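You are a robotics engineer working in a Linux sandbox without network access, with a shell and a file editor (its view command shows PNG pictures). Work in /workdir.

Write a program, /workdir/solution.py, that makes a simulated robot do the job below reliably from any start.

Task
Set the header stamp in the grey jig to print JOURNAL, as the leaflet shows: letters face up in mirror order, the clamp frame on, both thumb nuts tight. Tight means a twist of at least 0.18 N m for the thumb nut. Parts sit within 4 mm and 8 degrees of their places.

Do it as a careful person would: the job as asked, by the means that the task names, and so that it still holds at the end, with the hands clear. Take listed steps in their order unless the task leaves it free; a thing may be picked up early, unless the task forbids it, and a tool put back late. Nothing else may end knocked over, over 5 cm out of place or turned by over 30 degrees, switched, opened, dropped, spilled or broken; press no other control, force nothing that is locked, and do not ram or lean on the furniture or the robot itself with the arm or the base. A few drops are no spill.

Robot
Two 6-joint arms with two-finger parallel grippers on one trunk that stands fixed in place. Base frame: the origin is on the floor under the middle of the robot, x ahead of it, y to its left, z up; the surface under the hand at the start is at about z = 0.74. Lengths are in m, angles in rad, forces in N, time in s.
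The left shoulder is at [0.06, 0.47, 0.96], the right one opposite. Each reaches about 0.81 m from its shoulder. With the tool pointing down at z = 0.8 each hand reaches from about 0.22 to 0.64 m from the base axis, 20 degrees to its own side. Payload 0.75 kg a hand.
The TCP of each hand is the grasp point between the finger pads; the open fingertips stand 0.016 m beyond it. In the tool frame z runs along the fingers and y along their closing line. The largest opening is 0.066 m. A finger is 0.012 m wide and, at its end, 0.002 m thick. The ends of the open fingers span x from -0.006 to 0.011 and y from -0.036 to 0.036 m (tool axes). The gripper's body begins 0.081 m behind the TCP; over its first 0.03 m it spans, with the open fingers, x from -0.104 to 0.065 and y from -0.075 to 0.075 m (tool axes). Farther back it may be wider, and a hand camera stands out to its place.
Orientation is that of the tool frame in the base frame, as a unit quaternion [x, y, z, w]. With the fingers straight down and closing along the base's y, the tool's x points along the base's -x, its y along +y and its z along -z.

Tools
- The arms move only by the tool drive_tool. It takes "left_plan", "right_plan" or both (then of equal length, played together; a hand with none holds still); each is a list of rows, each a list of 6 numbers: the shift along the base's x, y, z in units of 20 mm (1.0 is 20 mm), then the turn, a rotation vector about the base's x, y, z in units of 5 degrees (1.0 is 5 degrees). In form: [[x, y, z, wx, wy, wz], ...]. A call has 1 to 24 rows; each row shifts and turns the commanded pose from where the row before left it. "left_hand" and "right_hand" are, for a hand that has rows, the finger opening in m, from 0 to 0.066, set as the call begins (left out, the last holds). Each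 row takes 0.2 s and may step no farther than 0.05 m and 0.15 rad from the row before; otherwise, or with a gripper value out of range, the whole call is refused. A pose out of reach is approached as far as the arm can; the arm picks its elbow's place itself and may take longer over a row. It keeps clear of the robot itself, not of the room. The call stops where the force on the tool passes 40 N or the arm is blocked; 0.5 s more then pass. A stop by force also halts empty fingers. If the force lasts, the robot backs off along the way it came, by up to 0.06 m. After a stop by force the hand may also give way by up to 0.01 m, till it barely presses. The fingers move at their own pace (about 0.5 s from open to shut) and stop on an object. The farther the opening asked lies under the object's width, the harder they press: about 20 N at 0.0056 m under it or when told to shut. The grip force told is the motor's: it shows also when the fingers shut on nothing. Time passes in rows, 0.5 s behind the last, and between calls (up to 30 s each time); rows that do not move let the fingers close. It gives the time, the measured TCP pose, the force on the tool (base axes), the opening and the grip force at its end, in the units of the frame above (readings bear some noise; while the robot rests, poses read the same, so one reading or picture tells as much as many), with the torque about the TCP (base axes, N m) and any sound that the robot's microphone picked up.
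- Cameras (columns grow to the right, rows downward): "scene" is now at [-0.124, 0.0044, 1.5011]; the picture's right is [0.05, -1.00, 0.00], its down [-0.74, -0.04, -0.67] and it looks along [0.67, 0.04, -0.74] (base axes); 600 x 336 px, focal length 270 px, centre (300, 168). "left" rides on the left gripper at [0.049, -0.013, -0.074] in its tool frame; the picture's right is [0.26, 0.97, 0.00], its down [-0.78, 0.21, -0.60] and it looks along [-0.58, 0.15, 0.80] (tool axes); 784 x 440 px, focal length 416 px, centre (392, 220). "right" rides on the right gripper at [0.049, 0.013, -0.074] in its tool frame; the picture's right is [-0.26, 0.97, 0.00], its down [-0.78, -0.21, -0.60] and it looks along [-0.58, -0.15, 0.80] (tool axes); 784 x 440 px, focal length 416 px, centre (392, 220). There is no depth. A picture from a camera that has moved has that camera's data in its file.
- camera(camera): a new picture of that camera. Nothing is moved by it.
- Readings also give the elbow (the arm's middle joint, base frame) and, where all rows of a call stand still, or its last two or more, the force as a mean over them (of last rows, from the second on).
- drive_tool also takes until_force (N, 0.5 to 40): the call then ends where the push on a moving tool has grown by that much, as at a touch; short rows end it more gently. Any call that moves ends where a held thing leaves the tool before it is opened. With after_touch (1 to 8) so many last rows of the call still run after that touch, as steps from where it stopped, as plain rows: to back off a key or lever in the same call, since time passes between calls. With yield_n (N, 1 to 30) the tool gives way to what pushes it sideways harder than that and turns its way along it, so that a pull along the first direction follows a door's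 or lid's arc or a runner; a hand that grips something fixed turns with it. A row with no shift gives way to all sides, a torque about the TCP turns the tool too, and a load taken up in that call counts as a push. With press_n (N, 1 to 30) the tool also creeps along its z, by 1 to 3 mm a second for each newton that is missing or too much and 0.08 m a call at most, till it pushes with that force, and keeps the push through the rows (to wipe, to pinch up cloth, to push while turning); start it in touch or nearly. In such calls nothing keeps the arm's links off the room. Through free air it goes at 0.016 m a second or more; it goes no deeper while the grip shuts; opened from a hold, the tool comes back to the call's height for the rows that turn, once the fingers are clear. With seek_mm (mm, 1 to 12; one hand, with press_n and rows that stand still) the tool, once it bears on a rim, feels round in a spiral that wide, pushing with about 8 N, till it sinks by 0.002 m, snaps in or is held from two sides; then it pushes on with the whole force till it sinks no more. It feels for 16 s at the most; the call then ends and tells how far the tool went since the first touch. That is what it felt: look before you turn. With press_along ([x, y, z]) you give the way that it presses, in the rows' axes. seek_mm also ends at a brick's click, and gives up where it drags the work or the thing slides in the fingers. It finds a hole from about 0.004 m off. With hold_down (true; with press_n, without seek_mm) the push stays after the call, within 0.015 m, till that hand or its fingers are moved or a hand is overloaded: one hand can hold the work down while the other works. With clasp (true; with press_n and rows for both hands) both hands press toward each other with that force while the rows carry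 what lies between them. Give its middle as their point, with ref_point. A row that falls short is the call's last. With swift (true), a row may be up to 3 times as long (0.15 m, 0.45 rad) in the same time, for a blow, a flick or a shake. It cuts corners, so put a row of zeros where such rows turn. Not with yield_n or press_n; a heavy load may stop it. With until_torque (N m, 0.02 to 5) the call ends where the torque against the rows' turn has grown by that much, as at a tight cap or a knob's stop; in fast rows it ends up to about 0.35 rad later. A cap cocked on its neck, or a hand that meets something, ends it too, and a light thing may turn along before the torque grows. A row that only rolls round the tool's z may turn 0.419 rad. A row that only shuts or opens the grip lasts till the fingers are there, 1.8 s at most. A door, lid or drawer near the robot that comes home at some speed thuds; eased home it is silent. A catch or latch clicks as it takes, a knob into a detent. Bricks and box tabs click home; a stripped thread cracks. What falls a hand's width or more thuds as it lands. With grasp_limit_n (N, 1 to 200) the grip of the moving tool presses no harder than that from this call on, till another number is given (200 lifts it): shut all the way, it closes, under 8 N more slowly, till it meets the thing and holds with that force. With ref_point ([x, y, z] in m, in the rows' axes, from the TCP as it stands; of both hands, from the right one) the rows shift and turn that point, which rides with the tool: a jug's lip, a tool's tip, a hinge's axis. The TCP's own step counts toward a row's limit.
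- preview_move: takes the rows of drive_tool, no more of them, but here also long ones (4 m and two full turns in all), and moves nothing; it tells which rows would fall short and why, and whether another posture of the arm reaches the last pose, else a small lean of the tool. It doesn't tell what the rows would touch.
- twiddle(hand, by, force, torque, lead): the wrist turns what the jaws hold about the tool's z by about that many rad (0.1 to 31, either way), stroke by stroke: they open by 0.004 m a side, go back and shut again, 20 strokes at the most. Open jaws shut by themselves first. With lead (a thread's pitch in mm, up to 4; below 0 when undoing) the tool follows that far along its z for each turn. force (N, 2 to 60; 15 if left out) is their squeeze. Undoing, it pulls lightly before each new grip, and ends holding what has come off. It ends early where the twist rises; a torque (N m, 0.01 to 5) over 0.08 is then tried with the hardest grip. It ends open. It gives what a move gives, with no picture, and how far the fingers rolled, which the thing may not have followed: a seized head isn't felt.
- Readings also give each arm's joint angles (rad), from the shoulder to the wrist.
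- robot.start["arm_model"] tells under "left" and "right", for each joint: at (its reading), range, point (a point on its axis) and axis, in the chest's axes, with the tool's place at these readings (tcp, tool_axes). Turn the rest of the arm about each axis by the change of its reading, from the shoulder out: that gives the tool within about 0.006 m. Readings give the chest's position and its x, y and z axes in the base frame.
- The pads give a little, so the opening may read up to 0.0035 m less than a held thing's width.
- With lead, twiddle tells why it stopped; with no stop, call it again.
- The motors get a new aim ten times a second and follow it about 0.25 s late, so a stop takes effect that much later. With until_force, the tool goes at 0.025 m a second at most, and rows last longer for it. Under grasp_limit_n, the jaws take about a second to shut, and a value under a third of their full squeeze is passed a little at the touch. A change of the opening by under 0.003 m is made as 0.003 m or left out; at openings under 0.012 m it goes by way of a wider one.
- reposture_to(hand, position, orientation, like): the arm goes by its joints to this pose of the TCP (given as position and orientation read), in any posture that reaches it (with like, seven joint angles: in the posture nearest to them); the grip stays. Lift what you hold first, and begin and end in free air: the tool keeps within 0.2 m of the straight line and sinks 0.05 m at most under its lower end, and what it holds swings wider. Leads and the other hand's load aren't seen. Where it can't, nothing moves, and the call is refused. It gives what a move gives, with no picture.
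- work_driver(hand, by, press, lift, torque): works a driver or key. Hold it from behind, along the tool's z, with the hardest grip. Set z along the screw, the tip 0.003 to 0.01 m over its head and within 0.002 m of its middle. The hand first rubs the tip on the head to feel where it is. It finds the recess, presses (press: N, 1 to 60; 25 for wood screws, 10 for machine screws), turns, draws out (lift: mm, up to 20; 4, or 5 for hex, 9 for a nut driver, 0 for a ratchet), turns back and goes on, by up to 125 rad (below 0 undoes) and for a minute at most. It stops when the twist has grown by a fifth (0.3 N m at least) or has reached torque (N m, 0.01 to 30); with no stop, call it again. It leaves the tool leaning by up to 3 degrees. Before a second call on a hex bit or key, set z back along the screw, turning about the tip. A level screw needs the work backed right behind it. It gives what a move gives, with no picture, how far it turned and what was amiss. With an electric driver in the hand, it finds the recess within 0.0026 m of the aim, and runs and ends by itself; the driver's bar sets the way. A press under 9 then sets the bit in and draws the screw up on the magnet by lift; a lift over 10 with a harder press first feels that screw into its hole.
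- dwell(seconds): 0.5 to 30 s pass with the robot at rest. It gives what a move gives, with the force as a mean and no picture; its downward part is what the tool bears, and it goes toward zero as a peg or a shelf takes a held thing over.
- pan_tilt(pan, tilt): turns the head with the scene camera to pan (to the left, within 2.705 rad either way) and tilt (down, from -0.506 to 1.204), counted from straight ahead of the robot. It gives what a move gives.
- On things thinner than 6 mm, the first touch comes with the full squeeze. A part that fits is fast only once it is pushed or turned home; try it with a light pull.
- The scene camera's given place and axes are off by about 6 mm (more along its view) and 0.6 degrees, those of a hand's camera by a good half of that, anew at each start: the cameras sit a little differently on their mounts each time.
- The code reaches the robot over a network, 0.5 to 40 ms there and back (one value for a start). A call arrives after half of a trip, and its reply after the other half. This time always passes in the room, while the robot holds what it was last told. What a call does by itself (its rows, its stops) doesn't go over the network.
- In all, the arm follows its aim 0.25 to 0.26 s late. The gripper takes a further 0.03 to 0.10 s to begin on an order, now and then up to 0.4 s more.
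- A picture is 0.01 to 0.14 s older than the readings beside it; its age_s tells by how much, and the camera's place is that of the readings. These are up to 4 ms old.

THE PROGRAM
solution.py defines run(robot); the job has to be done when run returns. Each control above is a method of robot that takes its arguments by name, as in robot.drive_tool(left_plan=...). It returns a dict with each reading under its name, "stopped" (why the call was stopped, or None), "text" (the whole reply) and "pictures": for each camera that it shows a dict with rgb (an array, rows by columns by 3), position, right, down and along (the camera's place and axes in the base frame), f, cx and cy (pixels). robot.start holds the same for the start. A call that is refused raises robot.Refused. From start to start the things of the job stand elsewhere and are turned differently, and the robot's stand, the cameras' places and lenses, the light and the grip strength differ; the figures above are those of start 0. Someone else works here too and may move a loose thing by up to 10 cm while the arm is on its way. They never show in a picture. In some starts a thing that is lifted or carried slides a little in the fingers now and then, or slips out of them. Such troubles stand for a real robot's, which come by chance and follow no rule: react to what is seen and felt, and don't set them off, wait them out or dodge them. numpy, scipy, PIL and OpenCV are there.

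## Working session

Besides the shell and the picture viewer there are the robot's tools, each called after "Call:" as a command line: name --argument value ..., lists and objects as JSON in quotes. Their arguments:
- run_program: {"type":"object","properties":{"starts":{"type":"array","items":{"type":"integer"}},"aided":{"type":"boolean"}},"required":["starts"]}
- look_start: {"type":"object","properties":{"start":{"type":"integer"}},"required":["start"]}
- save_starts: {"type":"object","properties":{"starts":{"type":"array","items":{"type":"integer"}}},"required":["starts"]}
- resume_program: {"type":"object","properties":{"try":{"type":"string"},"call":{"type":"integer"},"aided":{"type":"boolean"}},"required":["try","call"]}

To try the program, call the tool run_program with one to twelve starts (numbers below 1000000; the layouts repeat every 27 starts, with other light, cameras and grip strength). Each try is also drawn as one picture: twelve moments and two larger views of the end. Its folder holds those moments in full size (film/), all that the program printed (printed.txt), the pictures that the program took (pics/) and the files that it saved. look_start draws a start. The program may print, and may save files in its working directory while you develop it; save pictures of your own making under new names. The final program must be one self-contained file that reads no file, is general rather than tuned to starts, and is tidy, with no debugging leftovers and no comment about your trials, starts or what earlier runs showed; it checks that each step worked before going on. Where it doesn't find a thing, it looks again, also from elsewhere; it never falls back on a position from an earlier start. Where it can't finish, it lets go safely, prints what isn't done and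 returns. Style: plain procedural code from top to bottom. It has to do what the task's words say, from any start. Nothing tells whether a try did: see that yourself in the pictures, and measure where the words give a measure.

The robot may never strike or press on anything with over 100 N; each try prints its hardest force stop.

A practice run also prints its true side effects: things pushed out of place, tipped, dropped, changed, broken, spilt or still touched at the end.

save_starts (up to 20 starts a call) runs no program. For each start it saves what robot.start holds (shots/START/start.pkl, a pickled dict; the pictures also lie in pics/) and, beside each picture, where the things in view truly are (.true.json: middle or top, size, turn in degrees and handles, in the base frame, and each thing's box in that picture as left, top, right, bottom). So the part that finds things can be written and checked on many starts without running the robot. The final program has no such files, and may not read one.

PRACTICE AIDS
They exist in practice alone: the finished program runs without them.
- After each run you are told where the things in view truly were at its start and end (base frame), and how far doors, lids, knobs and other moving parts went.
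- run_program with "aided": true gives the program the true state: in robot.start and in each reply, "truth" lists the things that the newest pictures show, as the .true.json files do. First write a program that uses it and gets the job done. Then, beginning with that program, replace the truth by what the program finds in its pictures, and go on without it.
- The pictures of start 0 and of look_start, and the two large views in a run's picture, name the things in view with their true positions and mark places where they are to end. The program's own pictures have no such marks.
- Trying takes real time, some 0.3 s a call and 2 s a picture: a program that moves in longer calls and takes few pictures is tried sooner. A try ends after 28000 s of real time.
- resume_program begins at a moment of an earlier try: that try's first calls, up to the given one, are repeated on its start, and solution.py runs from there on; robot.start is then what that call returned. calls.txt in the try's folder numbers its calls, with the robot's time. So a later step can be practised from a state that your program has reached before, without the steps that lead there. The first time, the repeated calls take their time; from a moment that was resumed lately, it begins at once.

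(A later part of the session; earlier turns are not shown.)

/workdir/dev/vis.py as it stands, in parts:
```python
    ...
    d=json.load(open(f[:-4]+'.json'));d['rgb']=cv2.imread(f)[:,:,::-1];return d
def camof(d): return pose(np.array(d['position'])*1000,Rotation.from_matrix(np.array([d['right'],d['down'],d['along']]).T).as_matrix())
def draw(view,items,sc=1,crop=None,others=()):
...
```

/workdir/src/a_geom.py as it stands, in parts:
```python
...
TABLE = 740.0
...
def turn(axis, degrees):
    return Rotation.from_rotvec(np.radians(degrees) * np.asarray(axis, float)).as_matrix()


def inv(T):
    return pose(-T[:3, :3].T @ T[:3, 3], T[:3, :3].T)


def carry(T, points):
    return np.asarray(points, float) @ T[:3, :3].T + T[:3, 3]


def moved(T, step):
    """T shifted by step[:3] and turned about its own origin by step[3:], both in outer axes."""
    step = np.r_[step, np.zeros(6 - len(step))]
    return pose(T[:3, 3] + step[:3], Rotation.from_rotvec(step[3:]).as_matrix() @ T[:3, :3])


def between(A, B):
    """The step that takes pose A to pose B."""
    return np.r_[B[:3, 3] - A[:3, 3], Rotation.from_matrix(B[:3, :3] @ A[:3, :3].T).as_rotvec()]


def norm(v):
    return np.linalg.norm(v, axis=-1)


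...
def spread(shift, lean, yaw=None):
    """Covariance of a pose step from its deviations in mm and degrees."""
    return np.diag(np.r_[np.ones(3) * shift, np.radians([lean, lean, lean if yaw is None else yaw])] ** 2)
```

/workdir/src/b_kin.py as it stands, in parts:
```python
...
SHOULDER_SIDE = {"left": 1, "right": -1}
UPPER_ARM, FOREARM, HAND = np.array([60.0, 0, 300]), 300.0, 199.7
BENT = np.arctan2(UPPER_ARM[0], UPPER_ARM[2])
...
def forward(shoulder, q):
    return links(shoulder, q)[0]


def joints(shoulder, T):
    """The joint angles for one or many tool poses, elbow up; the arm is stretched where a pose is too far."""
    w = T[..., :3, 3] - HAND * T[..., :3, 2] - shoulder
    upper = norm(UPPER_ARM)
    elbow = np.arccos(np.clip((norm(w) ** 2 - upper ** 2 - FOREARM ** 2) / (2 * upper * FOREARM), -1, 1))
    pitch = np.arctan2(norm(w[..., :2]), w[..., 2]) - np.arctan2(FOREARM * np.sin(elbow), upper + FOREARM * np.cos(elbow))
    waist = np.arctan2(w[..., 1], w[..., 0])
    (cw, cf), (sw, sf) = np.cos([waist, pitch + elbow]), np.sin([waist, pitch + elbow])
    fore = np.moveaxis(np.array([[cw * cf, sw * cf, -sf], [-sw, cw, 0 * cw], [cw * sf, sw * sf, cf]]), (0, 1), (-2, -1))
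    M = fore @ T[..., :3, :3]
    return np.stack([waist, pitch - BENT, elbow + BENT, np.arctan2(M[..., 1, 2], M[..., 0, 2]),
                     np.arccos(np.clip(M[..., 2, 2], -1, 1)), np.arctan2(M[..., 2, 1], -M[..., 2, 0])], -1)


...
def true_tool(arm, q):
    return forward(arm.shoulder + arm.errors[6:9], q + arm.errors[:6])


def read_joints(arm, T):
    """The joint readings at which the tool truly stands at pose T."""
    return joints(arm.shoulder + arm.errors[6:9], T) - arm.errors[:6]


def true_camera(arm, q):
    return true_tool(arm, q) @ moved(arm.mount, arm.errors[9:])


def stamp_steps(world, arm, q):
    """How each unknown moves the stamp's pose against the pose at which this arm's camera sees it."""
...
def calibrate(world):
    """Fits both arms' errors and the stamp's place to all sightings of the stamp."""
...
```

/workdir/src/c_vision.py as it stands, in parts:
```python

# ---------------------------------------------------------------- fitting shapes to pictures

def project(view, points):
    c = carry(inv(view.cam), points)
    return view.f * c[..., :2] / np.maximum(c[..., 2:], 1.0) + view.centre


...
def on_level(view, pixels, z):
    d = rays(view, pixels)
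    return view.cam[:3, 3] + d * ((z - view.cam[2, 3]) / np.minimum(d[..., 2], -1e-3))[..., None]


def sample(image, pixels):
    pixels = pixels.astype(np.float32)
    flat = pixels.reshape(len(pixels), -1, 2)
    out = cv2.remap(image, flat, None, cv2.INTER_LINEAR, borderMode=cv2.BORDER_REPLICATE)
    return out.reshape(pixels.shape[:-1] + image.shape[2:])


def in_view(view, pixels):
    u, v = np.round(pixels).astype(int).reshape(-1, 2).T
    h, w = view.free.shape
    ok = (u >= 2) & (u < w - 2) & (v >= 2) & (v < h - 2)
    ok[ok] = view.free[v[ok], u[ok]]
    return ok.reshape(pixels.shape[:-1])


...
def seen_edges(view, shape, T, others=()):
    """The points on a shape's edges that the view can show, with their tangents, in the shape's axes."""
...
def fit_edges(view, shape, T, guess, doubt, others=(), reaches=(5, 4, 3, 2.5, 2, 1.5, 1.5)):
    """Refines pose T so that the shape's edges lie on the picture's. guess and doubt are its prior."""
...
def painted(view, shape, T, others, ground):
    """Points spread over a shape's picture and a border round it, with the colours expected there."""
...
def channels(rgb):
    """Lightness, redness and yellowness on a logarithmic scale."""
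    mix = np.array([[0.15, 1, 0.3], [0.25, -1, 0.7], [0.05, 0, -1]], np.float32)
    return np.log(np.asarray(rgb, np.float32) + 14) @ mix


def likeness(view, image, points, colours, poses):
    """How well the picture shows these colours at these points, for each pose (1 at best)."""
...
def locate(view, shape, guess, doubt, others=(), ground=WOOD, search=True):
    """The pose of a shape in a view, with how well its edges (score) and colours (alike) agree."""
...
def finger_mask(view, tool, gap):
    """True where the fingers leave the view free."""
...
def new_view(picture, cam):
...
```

```bash
cd /workdir; python3 - <<'EOF'
s=open('src/b_kin.py').read()
s=s.replace('''"""The joint angles for one or many tool poses, elbow up; the arm is stretched where a pose is too far."""''','''"""The joint angles for one or many tool poses, elbow up; the arm is nearly stretched where a pose is too far."""''')
s=s.replace("(2 * upper * FOREARM), -1, 1))","(2 * upper * FOREARM), -1, 0.985))")
open('src/b_kin.py','w').write(s)
EOF
cat > src/d_arms.py <<'EOF'


# ---------------------------------------------------------------- moving the soft arms
# A joint rests behind its aim: by SAG under gravity, and by PLAY against the way it last turned.

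DOWN = turn(Y, 180)
SAG, PLAY = np.array([0, -0.02, -0.004, 0, 0, 0]), np.array([0.0025, 0.011, 0, 0, 0, 0])
WIDE, CLEAR = 66.0, TABLE + 80
HAND_ENDS = np.array([[x, y, z] for x, half, z in ((-6, 35, 16), (6, 35, 16), (65, 30, -61), (65, 60, -81), (-104, 45, -81),
                                                   (-70, 75, -81), (40, 75, -81)) for y in (-half, half)], float)


def take_readings(world, reply):
    for arm in world.arms:
        turned = Rotation.from_quat(reply[arm.name + "_orientation"]).as_matrix()
        arm.q = joints(arm.shoulder, pose(1000 * np.array(reply[arm.name + "_position"]), turned))
        arm.gap = 1000 * reply[arm.name + "_finger_gap"]


def tool_of(arm):
    return true_tool(arm, arm.q)


def follow(world, arm, path, gap=None):
    """Takes the arm through these joint readings. False where the robot stopped the move."""
    rows, last = [], arm.q
    aim = forward(arm.shoulder, last + SAG + arm.slack)
    for q in path:
        arm.slack = np.where(np.abs(q - last) > 0.0006, np.sign(q - last) * PLAY, arm.slack)
        step = between(aim, forward(arm.shoulder, q + SAG + arm.slack))
        count = int(max(norm(step[:3]) / 35, norm(step[3:]) / 0.13)) + 1
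        rows += [(np.r_[step[:3] / 20, np.degrees(step[3:]) / 5] / count).tolist()] * count
        aim, last = moved(aim, step), q
    fingers = {} if gap is None else {arm.name + "_hand": min(gap, WIDE) / 1000}
    for first in range(0, len(rows), 24):
        reply = world.robot.drive_tool(**{arm.name + "_plan": rows[first:first + 24]}, **(fingers if first == 0 else {}))
        take_readings(world, reply)
        if reply["stopped"]:
            return False
    return True


def set_fingers(world, arm, gap):
    follow(world, arm, [arm.q], gap)


def lowest(arm, tool):
    ends = HAND_ENDS if arm.load is None else np.vstack([HAND_ENDS, carry(arm.grip, arm.load.shape.points)])
    return carry(tool, ends)[:, 2].min()


def aloft(arm, tool):
    return moved(tool, max(0.0, CLEAR - lowest(arm, tool)) * Z)


def drawn_back(tool):
    """Where the hand may turn without coming near what stands at the back of the table."""
    return moved(tool, min(0.0, 570 - tool[0, 3]) * X)


def travel(world, arm, tool, gap=None):
    """Goes up, over all that stands on the table, and from above to a true pose of the tool."""
    now, above = tool_of(arm), aloft(arm, moved(tool, 22 * Z))
    path = [read_joints(arm, moved(now, min(rise, aloft(arm, now)[2, 3] - now[2, 3]) * Z)) for rise in (4, 14, 35, 200)]
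    if norm(between(now, tool)[3:]) > 0.3 or norm((tool - now)[:2, 3]) > 60:
        a, b = read_joints(arm, drawn_back(aloft(arm, now))), read_joints(arm, drawn_back(above))
        count = int(np.abs(b - a) @ [4, 3, 2, 1, 1, 1] / 0.2) + 2
        path += [read_joints(arm, aloft(arm, drawn_back(true_tool(arm, q)))) for q in np.linspace(a, b, count)]
    path += [read_joints(arm, T) for T in (above, moved(tool, 10 * Z), moved(tool, 2 * Z), tool, tool)]
    path = [q for q, before in zip(path, [arm.q] + path) if norm(q - before) > 0.002]
    return follow(world, arm, path + path[-1:], gap)


def park(world, arm):
    place = pose((300, 0.85 * arm.shoulder[1], 980), DOWN)
    if norm(between(tool_of(arm), place)[:3]) > 45:
        travel(world, arm, place)


def outward(arm):
    return np.array([np.cos(arm.q[0]), np.sin(arm.q[0]), 0])


def miss_of(arm, grip, goal):
    """The step that the pose `grip`, given in the tool's axes, still has to make to its goal."""
    return between(tool_of(arm) @ grip, goal)


def steer(world, arm, grip, goal):
    """One short step toward the goal. The shoulder sticks when it turns back, so inward steps are cut to spare it."""
    step = miss_of(arm, grip, goal) * [1, 1, 1, 0, 0, 1]
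    step[2] = min(step[2], -0.3)
    inward = np.r_[min(0.0, step[:3] @ outward(arm)) * outward(arm), 0, 0, 0]
    for cut in np.linspace(0, 1, 9):
        q = read_joints(arm, moved(tool_of(arm) @ grip, step - cut * inward) @ inv(grip))
        if q[1] >= arm.q[1]:
            break
    q[1] = max(q[1], arm.q[1])
    return follow(world, arm, [q])


def sink(world, arm, grip, goal, offsets):
    """Steers down through offsets from the goal. False where something holds the hand up."""
    for offset in offsets:
        if not steer(world, arm, grip, moved(goal, offset)) or miss_of(arm, grip, moved(goal, offset))[2] < -3.5:
            return False
    return True


def line_up(world, arm, grip, goal, offsets, tolerance, length=0.0, gap=None):
    """Comes down through offsets from the goal, anew if need be, till the last is met; length weighs the yaw."""
    for attempt in range(4):
        first = moved(goal, offsets[0] - 0.8 * outward(arm)) @ inv(grip)
        rise = [moved(tool_of(arm), (offsets[0][2] - offsets[-1][2]) * Z)] if attempt else []
        if not follow(world, arm, [read_joints(arm, T) for T in rise + [moved(first, h * Z) for h in (20, 8, 2, 0)]], gap):
            return False
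        if not sink(world, arm, grip, goal, offsets[1:]):
            return False
        miss, gap = miss_of(arm, grip, moved(goal, offsets[-1])), None
        if norm(miss[:2]) + length * abs(miss[5]) < tolerance * (1 + 0.25 * attempt):
            return True
    return False
EOF
cat > src/e_plan.py <<'EOF'


# ---------------------------------------------------------------- choosing grips

CORNER, CELLS, COARSE = np.array([150.0, -640.0]), (700, 1280), 4
LIMITS = np.array([[-2.6, -1.2, BENT + 0.26, -2.9, 0.25, -2.95], [2.6, 1.205, 2.6, 2.9, 2.12, 2.95]])
EASE = np.array([0.3, 0.08, 0.4, 0.3, 0.3, 0.4])
OPENING, PAD, DETOUR = 15.0, 11.0, 7.0


def finger_points(rises):
    """Points round a finger, and for each how much of the spare opening it takes."""
    rows = [(x, y, 16 - d, spare) for d in rises for x in (-6 - 0.2 * d, 0, 6 + 0.33 * d)
            for y, spare in ((-1, 0), (0, 0.5), (0, 1), (2 + 0.31 * d, 1))]
    return np.array(rows, float)


TIPS, KNUCKLES = finger_points((0, 4, 8, 12, 16, 22)), finger_points((34, 48, 62, 76))
PALM = np.array([[x, y, -81] for x in np.linspace(-104, 65, 11) for y in np.linspace(-75, 75, 9)
                 if abs(y) < 76 + min(0, x + 70, 40 - x) * 0.8] + [[65, y, -61] for y in (-30, -10, 10, 30)], float)


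def grip_at(point, closing, tilt, roll=0):
    """The tool's pose with its pads on a point: closing line turned from y, rolled off the level, tool tilted about it."""
    R = turn(Z, closing) @ turn(X, roll) @ turn(Y, tilt) @ DOWN
    return pose(np.array(point, float) - PAD * R[:, 2], R)


def over_tips(tilt):
    return 5 * np.cos(np.radians(tilt)) + 6 * abs(np.sin(np.radians(tilt)))


def new_part(name, shape, grips, symmetry, fuss):
    """grips: (tool pose, width held, effort); fuss: the lean of the tool, in degrees, that begins to matter at the stamp."""
    tools, widths, efforts = map(np.array, zip(*grips))
    turns = np.array([pose(R=turn(Z, 360 * k / symmetry)) for k in range(symmetry)])
    return Bag(name=name, shape=shape, tools=tools, widths=widths, efforts=efforts, turns=turns, fuss=fuss,
               pose=None, last=None, goal=None, done=False)


def new_parts():
    parts, tilts = {}, range(-180, 180, 5)
    for letter in WORD:
        grips = [(grip_at((0, y, 25), closing, tilt), 20, (y / 4) ** 2)
                 for closing in (-90, 90) for tilt in tilts for y in (-4, -2, 0, 1, 2, 3, 4, 5)]
        grips += [(grip_at((0, 0, z), closing, tilt), WIDTH[letter], 2) for closing in (0, 180) for tilt in tilts for z in (12, 24)]
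        parts[letter] = new_part(letter, LETTERS[letter], grips, 1, 16)
    grips = [(grip_at((0, y, 1.5 + over_tips(tilt)), 90, tilt), 40, (y / 18) ** 2)
             for tilt in range(-42, 43, 3) for y in range(-80, 81, 10)]
    parts["frame"] = new_part("frame", FRAME, grips, 2, 20)
    grips = [(grip_at((0, 0, 3.2 + over_tips(tilt)), 0, tilt), 25.5, 0) for tilt in [*range(-44, 45, 2), -1, 1]]
    for name in ("first nut", "second nut"):
        parts[name] = new_part(name, NUT, grips, 36, 3)
    return parts


def cells(points):
    return np.clip((points[..., :2] - CORNER).astype(int), 0, np.array(CELLS) - 1)


def standing(world, but=None):
    """The shapes and poses of all that is known to stand on the table."""
    return [(STAMP, world.stamp.pose)] + [(p.shape, p.pose) for p in world.parts.values() if p.pose is not None and p is not but]


def height_maps(world, part):
    """Heights over the table of all but one part, grown sideways by 1, 4, 7 and 16 mm."""
    covered = cv2.resize((~world.bare).astype(np.uint8), CELLS[::-1], interpolation=cv2.INTER_NEAREST)
    heights = (11.0 * covered - 7 * cv2.erode(covered, np.ones((29, 29), np.uint8))).astype(np.float32)
    for shape, T in standing(world, part) + world.rests:
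        for low, high, radius, _ in shape.solids:
            outline = (low + high)[:2] / 2 + radius * ROUND if radius else [(x, y) for x in (low[0], high[0]) for y in (low[1], high[1])]
            corners = carry(T, [(*xy, z) for xy in outline for z in (low[2], high[2] + 2 * (shape is not NUT and bool(shape.prints)))])
            inside = np.zeros(CELLS, np.uint8)
            cv2.fillConvexPoly(inside, cv2.convexHull(cells(corners)[:, ::-1].astype(np.int32)), 1)
            heights[inside > 0] = np.maximum(heights[inside > 0], corners[:, 2].max() - TABLE)
    back = max(world.stamp.pose[0, 3] + 200, 0 if part.pose is None else part.pose[0, 3] + 45)
    heights = np.maximum(heights, 4 * (CORNER[0] + np.arange(CELLS[0], dtype=np.float32)[:, None] - np.float32(back)))
    return [cv2.dilate(heights, cv2.getStructuringElement(cv2.MORPH_ELLIPSE, (2 * r + 1,) * 2)) for r in (1, 4, 7, 16)]


def strain(arm, tools):
    """How near tool poses bring the arm to its limits; inf beyond them."""
    q = read_joints(arm, tools)
    room = np.minimum(q - LIMITS[0], LIMITS[1] - q)
    return np.where(room.min(-1) > 0, 3 * (np.maximum(0, 1 - room / EASE) ** 2).sum(-1), np.inf)


def clearance(heights, tools, points):
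    placed = points @ tools[:, :3, :3].transpose(0, 2, 1) + tools[:, None, :3, 3]
    i = cells(placed)
    return (placed[..., 2] - TABLE - heights[i[..., 0], i[..., 1]]).min(1)


def both_fingers(points, widths):
    one = points[:, :3] + (widths[:, None] + OPENING * points[:, 3])[..., None] / 2 * Y
    return np.concatenate([one, one * [1, -1, 1]], 1)


def grip_costs(arm, part, place, tools, widths, maps):
    """For each symmetry of a part at a place and each grip: how awkward it is; inf where the hand can't be there."""
    tools = place @ part.turns[:, None] @ tools
    lean = np.degrees(np.arccos(np.clip(-tools[..., 2, 2], -1, 1)))
    costs = np.where(lean < 48, strain(arm, tools) + (lean / 28) ** 2, np.inf)
    ok = np.isfinite(costs)
    if ok.any():
        tools, widths = tools[ok], np.broadcast_to(widths, ok.shape)[ok]
        tips = both_fingers(TIPS, widths)
        body = np.concatenate([both_fingers(KNUCKLES, widths), np.broadcast_to(PALM, (len(tools), *PALM.shape))], 1)
        free = (clearance(maps[0], tools, tips) > 0.2) & (clearance(maps[2], tools, body) > 3)
        tight = 1.0 * (clearance(maps[1], tools, tips) < 0.2) + np.clip((16 - clearance(maps[3], tools, body)) / 6, 0, 3)
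        costs[ok] += np.where(free, tight, np.inf)
    return costs


def free_spots(world, part, maps):
    """Poses on the bare table, with room all round, where a part can be put down to be taken anew."""
    room = cv2.distanceTransform((maps[0] < 1).astype(np.uint8), cv2.DIST_L2, 5)
    x, y = np.meshgrid(np.arange(290.0, 470, 15), np.arange(-260.0, 261, 15))
    points, spots = np.c_[x.ravel(), y.ravel(), np.full(x.size, TABLE)], []
    axis = np.outer(np.linspace(-1, 1, 7), Y) * max(0, part.shape.points[:, 1].max() - 20)
    for yaw in range(0, 360 // len(part.turns), 30):
        i = cells(points[:, None] + axis @ turn(Z, yaw).T)
        least = room[i[..., 0], i[..., 1]].min(1)
        worth = np.where(least > 34, np.minimum(least, 65) - norm(points[:, :2] - [370, 0]) / 8, -np.inf)
        for _ in range(3):
            best = worth.argmax()
            if np.isfinite(worth[best]):
                spots.append(pose(points[best], turn(Z, yaw)))
            worth[norm(points - points[best]) < 70] = -np.inf
    return spots


def cheapest_way(world, part, maps, tools, widths, beginnings):
    """The best of these grips and where to take the part with it: to its goal, or first to a free spot."""
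    def at_goal(arm, tools, widths):
        lean = np.degrees(np.arccos(np.clip(-tools[:, 2, 2], -1, 1)))
        return grip_costs(arm, part, moved(part.goal, Z), tools, widths, maps) + (lean / part.fuss) ** 2

    def consider(best, arm, place, costs, final):
        total = beginnings[arm.name].min(0) + costs.min(0)
        k = total.argmin()
        if total[k] >= best.cost:
            return best
        return Bag(cost=total[k], arm=arm, width=widths[k], final=final, place=place @ part.turns[costs[:, k].argmin()],
                   grip=inv(part.turns[beginnings[arm.name][:, k].argmin()] @ tools[k]))

    best, arms = Bag(cost=np.inf), [arm for arm in world.arms if np.isfinite(beginnings[arm.name]).any()]
    for arm in arms:
        best = consider(best, arm, part.goal, at_goal(arm, tools, widths), True)
    if best.cost > DETOUR and arms:
        endings = [at_goal(arm, part.tools, part.widths).min(0) + part.efforts for arm in world.arms]
        for spot in free_spots(world, part, maps):
            onward = min((grip_costs(arm, part, spot, part.tools[ok], part.widths[ok], maps) + ending[ok]).min(initial=np.inf)
                         for arm, ending in zip(world.arms, endings) for ok in [np.isfinite(ending)])
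            for arm in arms:
                costs = grip_costs(arm, part, moved(spot, Z), tools, widths, maps)
                best = consider(best, arm, spot, costs + onward + DETOUR, False)
    return best


def plan_pick(world, part):
    maps = height_maps(world, part)
    picks = {arm.name: grip_costs(arm, part, part.pose, part.tools, part.widths, maps) + part.efforts for arm in world.arms}
    ok = np.isfinite(np.vstack(list(picks.values()))).any(0)
    return cheapest_way(world, part, maps, part.tools[ok], part.widths[ok], {name: c[:, ok] for name, c in picks.items()})


def plan_place(world, arm):
    holding = {other.name: np.full((1, 1), 0 if other is arm else np.inf) for other in world.arms}
    return cheapest_way(world, arm.load, height_maps(world, arm.load), inv(arm.grip)[None], np.array([arm.width]), holding)
EOF
cat > src/f_find.py <<'EOF'


# ---------------------------------------------------------------- looking and finding

GROUND = np.stack(np.meshgrid(*[CORNER[k] + COARSE * (np.arange(CELLS[k] // COARSE) + 0.5) for k in (0, 1)], [TABLE],
                              indexing="ij"), -1)[:, :, 0]
REST = Bag(solids=[box(28, 125, (-14, -10), BEECH)] + [box(28, (s * 66, s * 78), (-10, 0), BEECH) for s in SIDES], prints=())


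def camera_pose(picture):
    axes = np.array([picture["right"], picture["down"], picture["along"]], float).T
    return pose(1000 * np.array(picture["position"]), Rotation.from_matrix(axes).as_matrix())


def grid_poses(xs, ys, z, yaws):
    spots = np.array([(x, y, z) for x in xs for y in ys], float)
    poses = np.repeat([pose(R=turn(Z, yaw)) for yaw in yaws], len(spots), 0)
    poses[:, :3, 3] = np.tile(spots, (len(yaws), 1))
    return poses


def scan(view, shape, poses, count, away=()):
    """The few poses, well apart, at which a shape's colours match a distant view best."""
    middle = pose(poses[:, :3, 3].mean(0))
    points, colours = (a[:220] for a in painted(view, shape, middle, (), WOOD))
    worth = np.concatenate([likeness(view, view.colours[0], points, colours, poses[k:k + 2000]) for k in range(0, len(poses), 2000)])
    found = []
    for T in away:
        worth[(np.abs(carry(inv(T), poses[:, :3, 3])[:, :2]) < (48, 200)).all(1)] = -1
    for _ in range(count):
        found.append(poses[worth.argmax()])
        worth[norm(poses[:, :3, 3] - found[-1][:3, 3]) < 45] = -1
    return found


def overview(world):
    for arm in world.arms:
        park(world, arm)
    world.robot.pan_tilt(pan=0.0, tilt=0.9)
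    picture = world.robot.camera(camera="scene")["pictures"]["scene"]
    return new_view(picture, camera_pose(picture))


def sight_stamp(world, arm, view):
    """Where the view shows enough of the stamp, learns from it where the arm truly stands."""
    others = standing(world)[1:] + ([] if arm.load is None else [(arm.load.shape, tool_of(arm) @ arm.grip)])
    if len(seen_edges(view, STAMP, world.stamp.pose, others)[0]) < 110:
        return False
    J = stamp_steps(world, arm, arm.q)
    doubt = J @ world.doubt @ J.T + spread(0.6, 0.25)
    fit = locate(view, STAMP, world.stamp.pose, doubt, others, search=np.trace(doubt[:3, :3]) > 6)
    fit = fit_edges(view, STAMP, fit.pose, fit.pose, doubt + spread(1, 0.5), others, (2, 1.5, 1.5))
    if fit.score < 0.55:
        return False
    known = np.linalg.inv(np.linalg.inv(2 * fit.known + 1e-4 * np.eye(6)) + spread(0.2, 0.08))
    world.sights.append(Bag(arm=arm, q=arm.q, pose=inv(view.cam) @ fit.pose, known=known, misfit=0))
    calibrate(world)
    return True


def look(world, arm):
    view = new_view(world.robot.camera(camera=arm.name)["pictures"][arm.name], true_camera(arm, arm.q))
    view.free = finger_mask(view, tool_of(arm), arm.gap)
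    view.sighted = sight_stamp(world, arm, view)
    view.cam = true_camera(arm, arm.q)
    view.free = finger_mask(view, tool_of(arm), arm.gap)
    return view


def make_way(world, arm):
    for other in world.arms:
        if other is not arm:
            park(world, other)


def look_at(world, arm, point, distance, yaw, lean=0):
    """Looks at a point between the open fingers, with the hand turned about as wished and within easy reach."""
    wish = turn(Z, -SHOULDER_SIDE[arm.name] * yaw) @ turn(Y, lean) @ DOWN
    steps = np.radians([(a, b, c) for a in range(-40, 41, 8) for b in range(-40, 41, 8) for c in range(-90, 91, 15)])
    tools = np.tile(np.eye(4), (len(steps), 1, 1))
    tools[:, :3, :3] = Rotation.from_rotvec(steps * [1, 1, 0]).as_matrix() @ Rotation.from_rotvec(steps * Z).as_matrix() @ wish
    eye = arm.mount[:3, 3]
    tools[:, :3, 3] = point - tools[:, :3, :3] @ (eye + distance * (12 * Z - eye) / norm(12 * Z - eye))
    low = (tools[:, 2, :3] @ HAND_ENDS.T).min(1) + tools[:, 2, 3]
    tools[:, 2, 3] += np.maximum(0, CLEAR - low)
    costs = (strain(arm, tools) + (steps ** 2) @ [6, 6, 1.5] + np.maximum(0, CLEAR - low) / 15
             + np.maximum(0, np.abs(tools[:, 0, 3] - 420) - 160) / 5)
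    if not np.isfinite(costs.min()):
        return None
    make_way(world, arm)
    travel(world, arm, tools[costs.argmin()], WIDE)
    return look(world, arm)


def nearer_arm(world, point):
    return min(world.arms, key=lambda arm: norm(point - arm.shoulder))


def find_stamp(world):
    """Finds the stamp in the head's view, and lets each hand learn its errors by looking at it from several sides."""
    scene = overview(world)
    for guess in scan(scene, STAMP, grid_poses(range(360, 620, 5), range(-280, 280, 7), TABLE, (-8, 0, 8)), 3):
        world.stamp, world.sights = Bag(first=guess, pose=guess), []
        for arm in world.arms:
            arm.errors = np.zeros(15)
        calibrate(world)
        if all(learn_arm(world, arm) for arm in world.arms):
            return True
    return False


def learn_arm(world, arm):
    side, seen = SHOULDER_SIDE[arm.name], 0
    for n, (y, distance, yaw, lean) in enumerate(((0, 310, 45, 0), (20, 280, 0, 0), (20, 220, 90, 0), (70, 170, -90, 20), (30, 170, 90, -10),
                                                  (60, 180, 0, -10), (0, 250, 70, 10), (40, 220, -40, 10), (40, 200, 120, 0))):
        if seen >= 6 or n - seen > 3:
            break
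        view = look_at(world, arm, carry(world.stamp.pose, (0, side * y, FLOOR)), distance, yaw, lean)
        seen += view is not None and view.sighted
    return seen >= 4


def refind(world, view, part, doubt, search=False):
    """Measures a part anew near its known pose. False where the view doesn't show it there."""
    for wide in ([True] if search else [False, True]):
        fit = locate(view, part.shape, part.pose, doubt * (4 if wide and not search else 1), standing(world, part),
                     None if part.name in WORD else WOOD, wide)
        if fit.count >= 30 and fit.score > 0.5 and fit.alike > 0.5:
            part.pose = fit.pose
            return True
    return False


def blobs(view, mask, z, areas):
    """The middles, at height z, of the patches of a mask whose areas (mm²) lie within bounds."""
    count, _, stats, middles = cv2.connectedComponentsWithStats((mask & view.free).astype(np.uint8))
    places = on_level(view, middles[1:], z)
    depth = carry(inv(view.cam), places)[:, 2]
    area = stats[1:, cv2.CC_STAT_AREA] * (depth / view.f) ** 2
    return places[(area > areas[0]) & (area < areas[1]) & (depth < 480) & (places[:, 0] < 770) & (np.abs(places[:, 1]) < 560)]


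def face_colours(letter):
    """Points on a letter's face and round it, with their colours."""
    points = np.array([(x, y, 33) for x in np.arange(-11, 11.1, 1.1) for y in np.arange(-11, 11.1, 1.1)])
    ink = cv2.blur(LETTERS[letter].prints[0][1].astype(np.float32), (5, 5))
    red = sample(ink, (points[:, None, :2] + 10) * INK)
    plate = (np.abs(points[:, :2]) < (9.75, WIDTH[letter] / 2 - 0.2)).all(1)[:, None]
    return points, np.where(plate, red * RED + (1 - red) * WHITE[0], (120, 125, 120))


def read_letter(view, place):
    """The likeliest letters, with their poses, for a red patch."""
    guesses, near = [], np.arange(-3, 3.1, 1.5)
    poses = grid_poses(place[0] + near, place[1] + near, place[2] - 33, range(-180, 180, 12))
    for letter in WORD:
        worth = likeness(view, view.colours[0], *face_colours(letter), poses) + 0.02 * poses[:, 0, 0]
        for _ in range(2 if letter == "O" else 1):
            best = worth.argmax()
            guesses.append((worth[best], letter, poses[best]))
            worth[np.abs(poses[:, :2, 0] @ poses[best, :2, 0]) > 0.6] = -1
    return sorted(guesses, key=lambda guess: -guess[0])[:2]


def explained(view, place, parts, z):
    """Whether the patch at a place belongs to one of these parts, whose middles lie z over their undersides."""
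    return any(norm(on_level(view, project(view, carry(p.pose, z * Z)), place[2]) - place) < 9 for p in parts if p.pose is not None)


def notice(world, view):
    """Takes note of letters and nuts that the view shows at new places."""
    colours, loose = view.colours[0], np.diag(np.r_[2.5, 2.5, 2.5, 0.01, 0.01, 0.1] ** 2)
    wood = np.median(colours[view.free & (colours[..., 2] > 0.15)], 0) if (colours[..., 2] > 0.15).mean() > 0.1 else channels(WOOD)
    for place in blobs(view, colours[..., 1] > wood[1] + 0.38, TABLE + 35, (30, 240)):
        if explained(view, place, [world.parts[letter] for letter in WORD], 33):
            continue
        fits = [(locate(view, LETTERS[letter], T, loose, standing(world, world.parts[letter]), None, False), letter)
                for worth, letter, T in read_letter(view, place) if worth > 0.55]
        fits = [(fit, letter) for fit, letter in fits if fit.count >= 50 and fit.score > 0.55 and fit.alike > 0.72]
        if fits:
            fit, letter = max(fits, key=lambda entry: entry[0].score + 2 * entry[0].alike)
            if not world.parts[letter].done:
                world.parts[letter].pose = fit.pose
    nuts = [part for part in world.parts.values() if part.shape is NUT]
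    for place in blobs(view, colours[..., 2] > wood[2] + 0.28, TABLE + 10, (200, 900)):
        missing = [nut for nut in nuts if nut.pose is None]
        if not missing or explained(view, place, nuts, 10) or (np.abs(carry(inv(world.stamp.pose), place)[:2]) < (40, 125)).all():
            continue
        fit = locate(view, NUT, pose(place - 10 * Z), np.diag(np.r_[3, 3, 1, 0.01, 0.01, 0.01] ** 2), standing(world))
        if fit.count >= 70 and fit.score > 0.5 and fit.alike > 0.6:
            missing[0].pose = fit.pose


def search(world, parts, least=0):
    """Looks over the table, first near where the parts last were, till they are found; charts the bare table."""
    weight = ((np.abs(GROUND[..., 0] - 480) < 250) & (np.abs(GROUND[..., 1] - world.stamp.pose[1, 3]) < 400)).astype(np.float32)
    for part in parts:
        if part.last is not None:
            weight *= 0.1 + np.exp(-(norm(GROUND - part.last[:3, 3]) / 110) ** 2).astype(np.float32)
    for n in range(18):
        if n >= least and all(part.pose is not None for part in parts):
            break
        point = GROUND.reshape(-1, 3)[cv2.GaussianBlur(weight, (0, 0), 60 / COARSE).argmax()]
        view = look_at(world, nearer_arm(world, point), point, 310, (0, 50, 0, -40, 90)[n % 5], 12)
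        weight[norm(GROUND - point) < 50] *= 0.5
        if view is not None:
            notice(world, view)
            pixels = project(view, GROUND)
            shown = in_view(view, pixels) & (norm(GROUND - view.cam[:3, 3]) < 460)
            rgb = sample(cv2.blur(view.rgb, (3, 3)), pixels)
            world.bare |= shown & (rgb[..., 0] > 1.22 * rgb[..., 2] + 4)
            weight[cv2.erode(shown.astype(np.uint8), np.ones((9, 9), np.uint8)) > 0] *= 0.12
    return all(part.pose is not None for part in parts)


def find_frame(world):
    frame = world.parts["frame"]
    poses = grid_poses(range(260, 700, 7), world.stamp.pose[1, 3] + np.arange(-260, 261, 10), TABLE + 8, range(-90, 90, 7))
    for guess in scan(overview(world), FRAME, poses, 3, [world.stamp.pose]):
        for yaw in (20, 60):
            view = look_at(world, nearer_arm(world, guess[:3, 3]), guess[:3, 3], 270, yaw, 5)
            frame.pose = guess
            if view is not None and refind(world, view, frame, np.diag(np.r_[12, 12, 7, 0.02, 0.02, 0.08] ** 2), True):
                if not world.rests and frame.pose[2, 3] > TABLE + 8:
                    world.rests.append((REST, frame.pose))
                return True
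            frame.pose = None
    return False
EOF
cat > src/g_job.py <<'EOF'


# ---------------------------------------------------------------- the job

RESTING = np.diag(np.r_[2, 2, 1.5, 0.015, 0.015, 0.05] ** 2)
IN_HAND = np.diag(np.r_[2, 0.6, 2, 0.03, 0.1, 0.03] ** 2)


def lose(part):
    part.last, part.pose, part.done = part.pose if part.pose is not None else part.last, None, False


def pick(world, part):
    """Looks at a part from above its grip, takes it and checks the hold. Gives the arm that holds it, or None."""
    for _ in range(3):
        plan, before = plan_pick(world, part), part.pose
        if not np.isfinite(plan.cost):
            return None
        arm, tool = plan.arm, part.pose @ inv(plan.grip)
        make_way(world, arm)
        travel(world, arm, moved(tool, max(40, CLEAR - 6 - lowest(arm, tool)) * tool[:3, 2] / tool[2, 2]), WIDE)
        view = look(world, arm)
        if not refind(world, view, part, RESTING):
            lose(part)
        notice(world, view)
        if part.pose is None:
            return None
        if part.shape is NUT:
            part.pose = pose(part.pose[:3, 3], before[:3, :3])
        change = between(before, part.pose)
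        if norm(change[:3]) + 60 * norm(change[3:]) < 9:
            break
    else:
        return None
    if not line_up(world, arm, plan.grip, part.pose, np.outer((11, 6, 2.5, 0), Z), 1.2, gap=plan.width + OPENING):
        return None
    set_fingers(world, arm, 0)
    if abs(arm.gap - plan.width + 1.5) > 3.5:
        set_fingers(world, arm, plan.width + OPENING)
        return None
    arm.load, arm.grip, arm.width = part, inv(tool_of(arm)) @ part.pose, plan.width
    lose(part)
    return arm


def holding(arm):
    return arm.gap > arm.width - 6


def measure_grip(world, arm, view):
    """Measures how the part sits in the fingers. False where the view doesn't show it there."""
    tool, axes = tool_of(arm), np.kron(np.eye(2), tool_of(arm)[:3, :3])
    for wide in (False, True):
        fit = locate(view, arm.load.shape, tool @ arm.grip, axes @ IN_HAND @ axes.T * (4 if wide else 1), (), None, wide)
        if fit.count >= 30 and fit.score > 0.55:
            arm.grip = inv(tool) @ fit.pose
            return True
    return False


def letter_place(world, letter, packed=False):
    """A letter's y in the pocket: against its neighbour as that stands, or with the whole row packed to the right end."""
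    k = WORD.index(letter)
    end = -POCKET_END + sum(WIDTH[other] for other in WORD[:k])
    if k and not packed:
        end = max(end, (inv(world.stamp.pose) @ world.parts[WORD[k - 1]].pose)[1, 3] + WIDTH[WORD[k - 1]] / 2)
    return end + WIDTH[letter] / 2


def goal_of(world, part):
    if part.name in WORD:
        return world.stamp.pose @ pose((0, letter_place(world, part.name), FLOOR))
    if part.shape is FRAME:
        return world.stamp.pose @ pose(RIM * Z)
    return world.stamp.pose @ pose((0, part.side * STUD_Y, STUD_TOP))


def way_in(world, part):
    """Offsets from a part's goal: those at which it is lined up, those by which it goes in, and how well it must meet."""
    if part.name in WORD:
        room = POCKET_END - letter_place(world, part.name) - WIDTH[part.name] / 2
        push = max(-1.2, letter_place(world, part.name, True) - letter_place(world, part.name)) - 0.3
        gate, end = {WORD[0]: (1.3, -0.3), WORD[-1]: (room / 2, room / 2)}.get(part.name, (0.5, push))
        above = [(2.5, 44), (2.5, 40), (2.5, 36), (gate / 2 + 1, 26), (gate, 17), (gate, 13), (gate, 10)]
        return np.array([(0, *p) for p in above]), np.array([(0, gate, 5.5), (0, end, 2), (0, end, 0), (0, end, -0.8)]), 0.9
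    if part.shape is FRAME:
        return np.outer((38, 34, 31, 28.5, 26.5), Z), np.outer((22, 17, 10, 4, 0.5, -0.5), Z), 0.7
    return np.outer((12, 8.5, 6, 3.5, 1.5), Z), np.outer((-1, -3), Z), 0.6


def place(world, arm):
    """Takes the held part to its goal, or to a free spot, and lets go there."""
    part = arm.load
    for _ in range(6):
        part.goal = goal_of(world, part)
        plan = plan_place(world, arm)
        if not np.isfinite(plan.cost):
            break
        above, into, tolerance = way_in(world, part) if plan.final else (np.outer((12, 7, 3.5), Z), np.outer((1, -0.5), Z), 3)
        hover = moved(plan.place, above[0] + 12 * Z) @ inv(arm.grip)
        travel(world, arm, hover)
        if not holding(arm):
            break
        before, stamp = arm.grip, world.stamp.pose
        if not measure_grip(world, arm, look(world, arm)):
            continue
        change = between(before, arm.grip)
        if norm(change[:3]) + 40 * norm(change[3:]) > 6:
            continue
        goal = world.stamp.pose @ inv(stamp) @ plan.place
        length = 60 if part.shape is FRAME else 0
        if line_up(world, arm, arm.grip, goal, above, tolerance, length) and sink(world, arm, arm.grip, goal, into):
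            part.pose = tool_of(arm) @ arm.grip
            if part.shape is NUT and plan.final:
                tighten(world, arm, part)
            arm.load = None
            set_fingers(world, arm, arm.width + OPENING)
            travel(world, arm, hover, WIDE)
            if not refind(world, look(world, arm), part, RESTING):
                lose(part)
            return
        if not holding(arm):
            break
    part.last, arm.load = tool_of(arm), None
    travel(world, arm, aloft(arm, tool_of(arm)), WIDE)


def tighten(world, arm, part):
    pass


def seated(world, part):
    miss = between(goal_of(world, part), part.pose)
    return abs(miss[0]) < 1.8 and abs(miss[1]) < 3 and abs(miss[2]) < 2 and norm(miss[3:5]) < 0.07


def fit_part(world, part):
    for _ in range(8):
        if part.pose is None and not (find_frame(world) if part.shape is FRAME else search(world, [part])):
            return False
        part.goal = goal_of(world, part)
        arm = pick(world, part)
        if arm is not None:
            place(world, arm)
            if part.pose is not None and seated(world, part):
                part.done = True
                return True
    return False


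def new_world(robot):
    world = Bag(robot=robot, parts=new_parts(), rests=[], bare=np.zeros(GROUND.shape[:2], bool))
    world.arms = [Bag(name=name, shoulder=np.array([60, 470 * side, 960.0]), errors=np.zeros(15), slack=PLAY * 0, load=None)
                  for name, side in SHOULDER_SIDE.items()]
    take_readings(world, robot.start)
    for arm in world.arms:
        arm.mount = inv(tool_of(arm)) @ camera_pose(robot.start["pictures"][arm.name])
    world.parts["first nut"].side, world.parts["second nut"].side = SIDES
    return world


def run(robot):
    world = new_world(robot)
    if find_stamp(world):
        find_frame(world)
        search(world, [part for part in world.parts.values() if part.shape is not FRAME], 6)
        for part in world.parts.values():
            if not fit_part(world, part):
                break
    for arm in world.arms:
        park(world, arm)
EOF
cat > dev/load.py <<'EOF'
import glob as _g
for f in sorted(_g.glob('/workdir/src/*.py'))+['/workdir/dev/vis.py']: exec(compile(open(f).read(),f,'exec'))
EOF
cat > /tmp/p1.py <<'EOF'
exec(open('dev/load.py').read())
lay=pickle.load(open('/tmp/lay.pkl','rb'))
def mkworld(s):
    w=Bag(parts=new_parts(),rests=[],bare=(GROUND[...,0]>228))
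    w.arms=[Bag(name=n,shoulder=np.array([60,470*sd,960.0]),errors=np.zeros(15),slack=PLAY*0,load=None) for n,sd in SHOULDER_SIDE.items()]
    P=lambda t,z:pose((t['centre'][0]*1000,t['centre'][1]*1000,z),turn(Z,t['yaw']+90))
    w.stamp=Bag(pose=pose((515,20,740)));nuts=['first nut','second nut'];ls=[]
    w.parts["first nut"].side, w.parts["second nut"].side = SIDES
    for t in lay[s]:
        if 'stamp block' in t['name']: w.stamp.pose=P(t,740)
        if 'clamp frame' in t['name']: w.parts['frame'].pose=P(t,754);w.rests=[(REST,P(t,754))]
        if 'thumb nut' in t['name'] and nuts: w.parts[nuts.pop(0)].pose=P(t,740)
        if 'tray' in t['name']:
            T=P(t,740);w.bare&=~(np.abs(carry(inv(T),GROUND)[...,:2])<(75,60)).all(-1)
            for n,(x,y) in (dict(J=(-33,-25),A=(-33,25),N=(33,-25),L=(33,25)) if 'teal' in t['name'] else dict(O=(-33,25),R=(-33,-25),U=(33,25))).items(): w.parts[n].pose=T@pose((x,y,4))
    return w
if __name__=='__main__':
  for s in map(int,sys.argv[1:]):
    w=mkworld(s);out=[];t0=time.time()
    for n,p in w.parts.items():
        p.goal=goal_of(w,p)
        if p.pose is not None:
          txt=n[0]+':'
          for leg in range(3):
            pl=plan_pick(w,p)
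            if not np.isfinite(pl.cost): txt+='FAIL';break
            T=p.pose@inv(pl.grip);txt+=f"{pl.arm.name[0]}{pl.cost:.0f}/{np.degrees(np.arccos(-T[2,2])):.0f}"+(f"@{inv(pl.grip)[1,3]+PAD*inv(pl.grip)[1,2]:.0f}" if n=='frame' else '')
            if pl.final: break
            p.pose=pl.place;txt+='>'
          out.append(txt)
        p.pose=p.goal if p.shape is not NUT else moved(p.goal,-12*Z)
    print(s,' '.join(out),f'{time.time()-t0:.0f}s',flush=True)
EOF
(python3 /tmp/p1.py 0 1 2 3 4 5 6 7 8 9 10 11 12 13 > /tmp/o1 2>&1 &  python3 /tmp/p1.py 14 15 16 17 18 19 21 22 23 24 25 26 > /tmp/o2 2>&1; wait); cat /tmp/o1 /tmp/o2
```

```text
/tmp/p1.py:27: RuntimeWarning: invalid value encountered in arccos
  T=p.pose@inv(pl.grip);txt+=f"{pl.arm.name[0]}{pl.cost:.0f}/{np.degrees(np.arccos(-T[2,2])):.0f}"+(f"@{inv(pl.grip)[1,3]+PAD*inv(pl.grip)[1,2]:.0f}" if n=='frame' else '')
0 J:l7/0>r0/0 O:r1/nan U:r2/5 R:r2/5 N:l3/15 A:l3/15 L:l2/10 f:r25/36@-70 f:l7/8>r0/nan s:r7/0>l0/0 8s
1 J:l3/20 O:r3/10 U:r4/15 R:r6/15 N:l1/5 A:l1/5 L:l1/5 f:r10/30@-20 f:r9/28>r0/0 5s
2 J:l8/0>r1/10 O:r3/10 U:r4/15 R:r6/15 N:l9/30 A:l6/25 L:l5/20 f:l30/39@80 f:l8/20>r0/nan s:r11/0>l4/4 8s
3 J:l1/10 O:r7/20 U:r9/15>l1/5 R:r8/5>l1/5 N:l1/5 A:l1/0 L:l1/5 f:l5/21@10 f:l13/34>r3/4 s:l0/0 7s
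4 J:l3/20 O:r3/10 U:r4/15 R:r5/15 N:l1/5 A:l1/5 L:l1/5 f:l14/33@40 f:l7/0>r0/0 s:r9/28>l0/0 6s
5 J:l0/0 O:r8/0>l1/0 U:r8/0>l1/0 R:r8/0>l1/5 N:l1/5 A:l1/0 L:l1/5 f:l2/9@10 f:l2/2 s:r10/32>l0/0 8s
6 J:l3/20 O:r3/10 U:r4/15 R:r5/15 N:l1/5 A:l1/5 L:l1/5 f:l6/21@20 f:l8/16>r0/nan 5s
7 J:l3/20 O:r3/10 U:r4/15 R:r5/15 N:l1/5 A:l1/5 L:l1/5 f:r15/36@-40 f:l7/10>r0/nan s:r7/0>l0/0 6s
8 J:l3/20 O:r3/10 U:r4/15 R:r5/15 N:l1/5 A:l1/5 L:l1/5 f:l10/27@40 f:r5/6 s:l1/1 5s
9 J:l8/0>r1/10 O:r3/10 U:r4/15 R:r6/15 N:l9/30 A:l6/25 L:l5/20 f:FAIL f:l8/18>r0/0 s:r16/40>l4/4 7s
10 J:l3/20 O:r3/10 U:r12/15>l2/15 R:r5/15 N:l1/5 A:l1/5 L:l1/5 f:r18/42@-40 f:l7/8>r0/nan s:l1/2 6s
11 J:l0/0 O:l7/30 U:r8/0>l1/0 R:r8/0>l1/5 N:l1/5 A:l1/0 L:l1/5 f:l3/12@10 f:l2/2 s:r10/34>l0/0 8s
12 J:l3/20 O:r3/10 U:r4/15 R:r5/15 N:l1/5 A:l1/5 L:l1/5 f:r12/33@-40 f:l10/32>r0/0 s:r7/0>l0/0 6s
13 J:l3/20 O:r3/10 U:r4/15 R:r5/15 N:l1/5 A:l1/5 L:l1/5 f:l18/36@50 f:r8/18>r0/nan s:r7/12>l0/nan 6s
/tmp/p1.py:27: RuntimeWarning: invalid value encountered in arccos
  T=p.pose@inv(pl.grip);txt+=f"{pl.arm.name[0]}{pl.cost:.0f}/{np.degrees(np.arccos(-T[2,2])):.0f}"+(f"@{inv(pl.grip)[1,3]+PAD*inv(pl.grip)[1,2]:.0f}" if n=='frame' else '')
14 J:l10/0>r3/20 O:r8/20 U:r13/0>l6/25 R:r12/0>l5/20 N:l4/15 A:l3/10 L:l2/10 f:FAIL f:l10/0>r3/4 s:l11/36>l0/nan 8s
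15 J:l3/20 O:r3/10 U:r4/15 R:r5/15 N:l1/5 A:l1/5 L:l1/5 f:r23/42@-60 f:l7/0>r0/0 5s
16 J:r7/25 O:r1/0 U:r1/0 R:r1/5 N:l8/0>r1/0 A:l9/0>r2/0 L:l6/20 f:r4/18@-10 f:l7/10>r0/0 s:r12/20>l4/4 8s
17 J:l7/0>r0/0 O:r1/0 U:r2/5 R:r2/5 N:l3/15 A:l3/15 L:l2/10 f:r7/27@-20 f:r1/1 5s
18 J:l7/0>r0/0 O:r1/0 U:r2/5 R:r2/5 N:l3/15 A:l3/15 L:l2/10 f:l18/39@50 f:l7/0>r0/0 s:l0/1 7s
19 J:l3/20 O:r3/10 U:r4/15 R:r6/15 N:l1/5 A:l1/5 L:l1/5 f:l8/27@20 f:l8/20>r0/nan s:l13/40>l0/0 6s
21 J:r2/15 O:r1/0 U:r1/0 R:r1/5 N:l8/0>r1/0 A:l6/25 L:l5/20 f:r9/30@-20 f:l7/0>r0/0 s:r12/16>l4/4 8s
22 J:l7/0>r0/0 O:r1/nan U:r1/nan R:r1/5 N:l8/0>r1/0 A:l6/25 L:l5/20 f:r3/15@-10 f:l7/6>r0/nan s:r11/0>l4/4 8s
23 J:l7/0>r0/0 O:r1/0 U:r2/5 R:r2/5 N:l3/15 A:l3/15 L:l2/10 f:r6/24@-20 f:l7/nan>r0/0 s:r7/0>l0/0 7s
24 J:l3/20 O:r3/10 U:r8/15 R:r5/15 N:l1/5 A:l1/5 L:l1/5 f:r13/33@-40 f:r0/0 s:r7/0>l0/0 6s
25 J:l6/20 O:r3/10 U:r4/15 R:r5/15 N:l1/5 A:l1/0 L:l1/5 f:l10/27@40 f:l10/32>r0/0 s:r8/14>l0/nan 6s
26 J:r0/5 O:r1/nan U:r1/nan R:r1/5 N:r4/15 A:r4/15 L:l9/10>r1/5 f:r1/0@0 f:r8/16>r0/nan s:r0/0 6s
```

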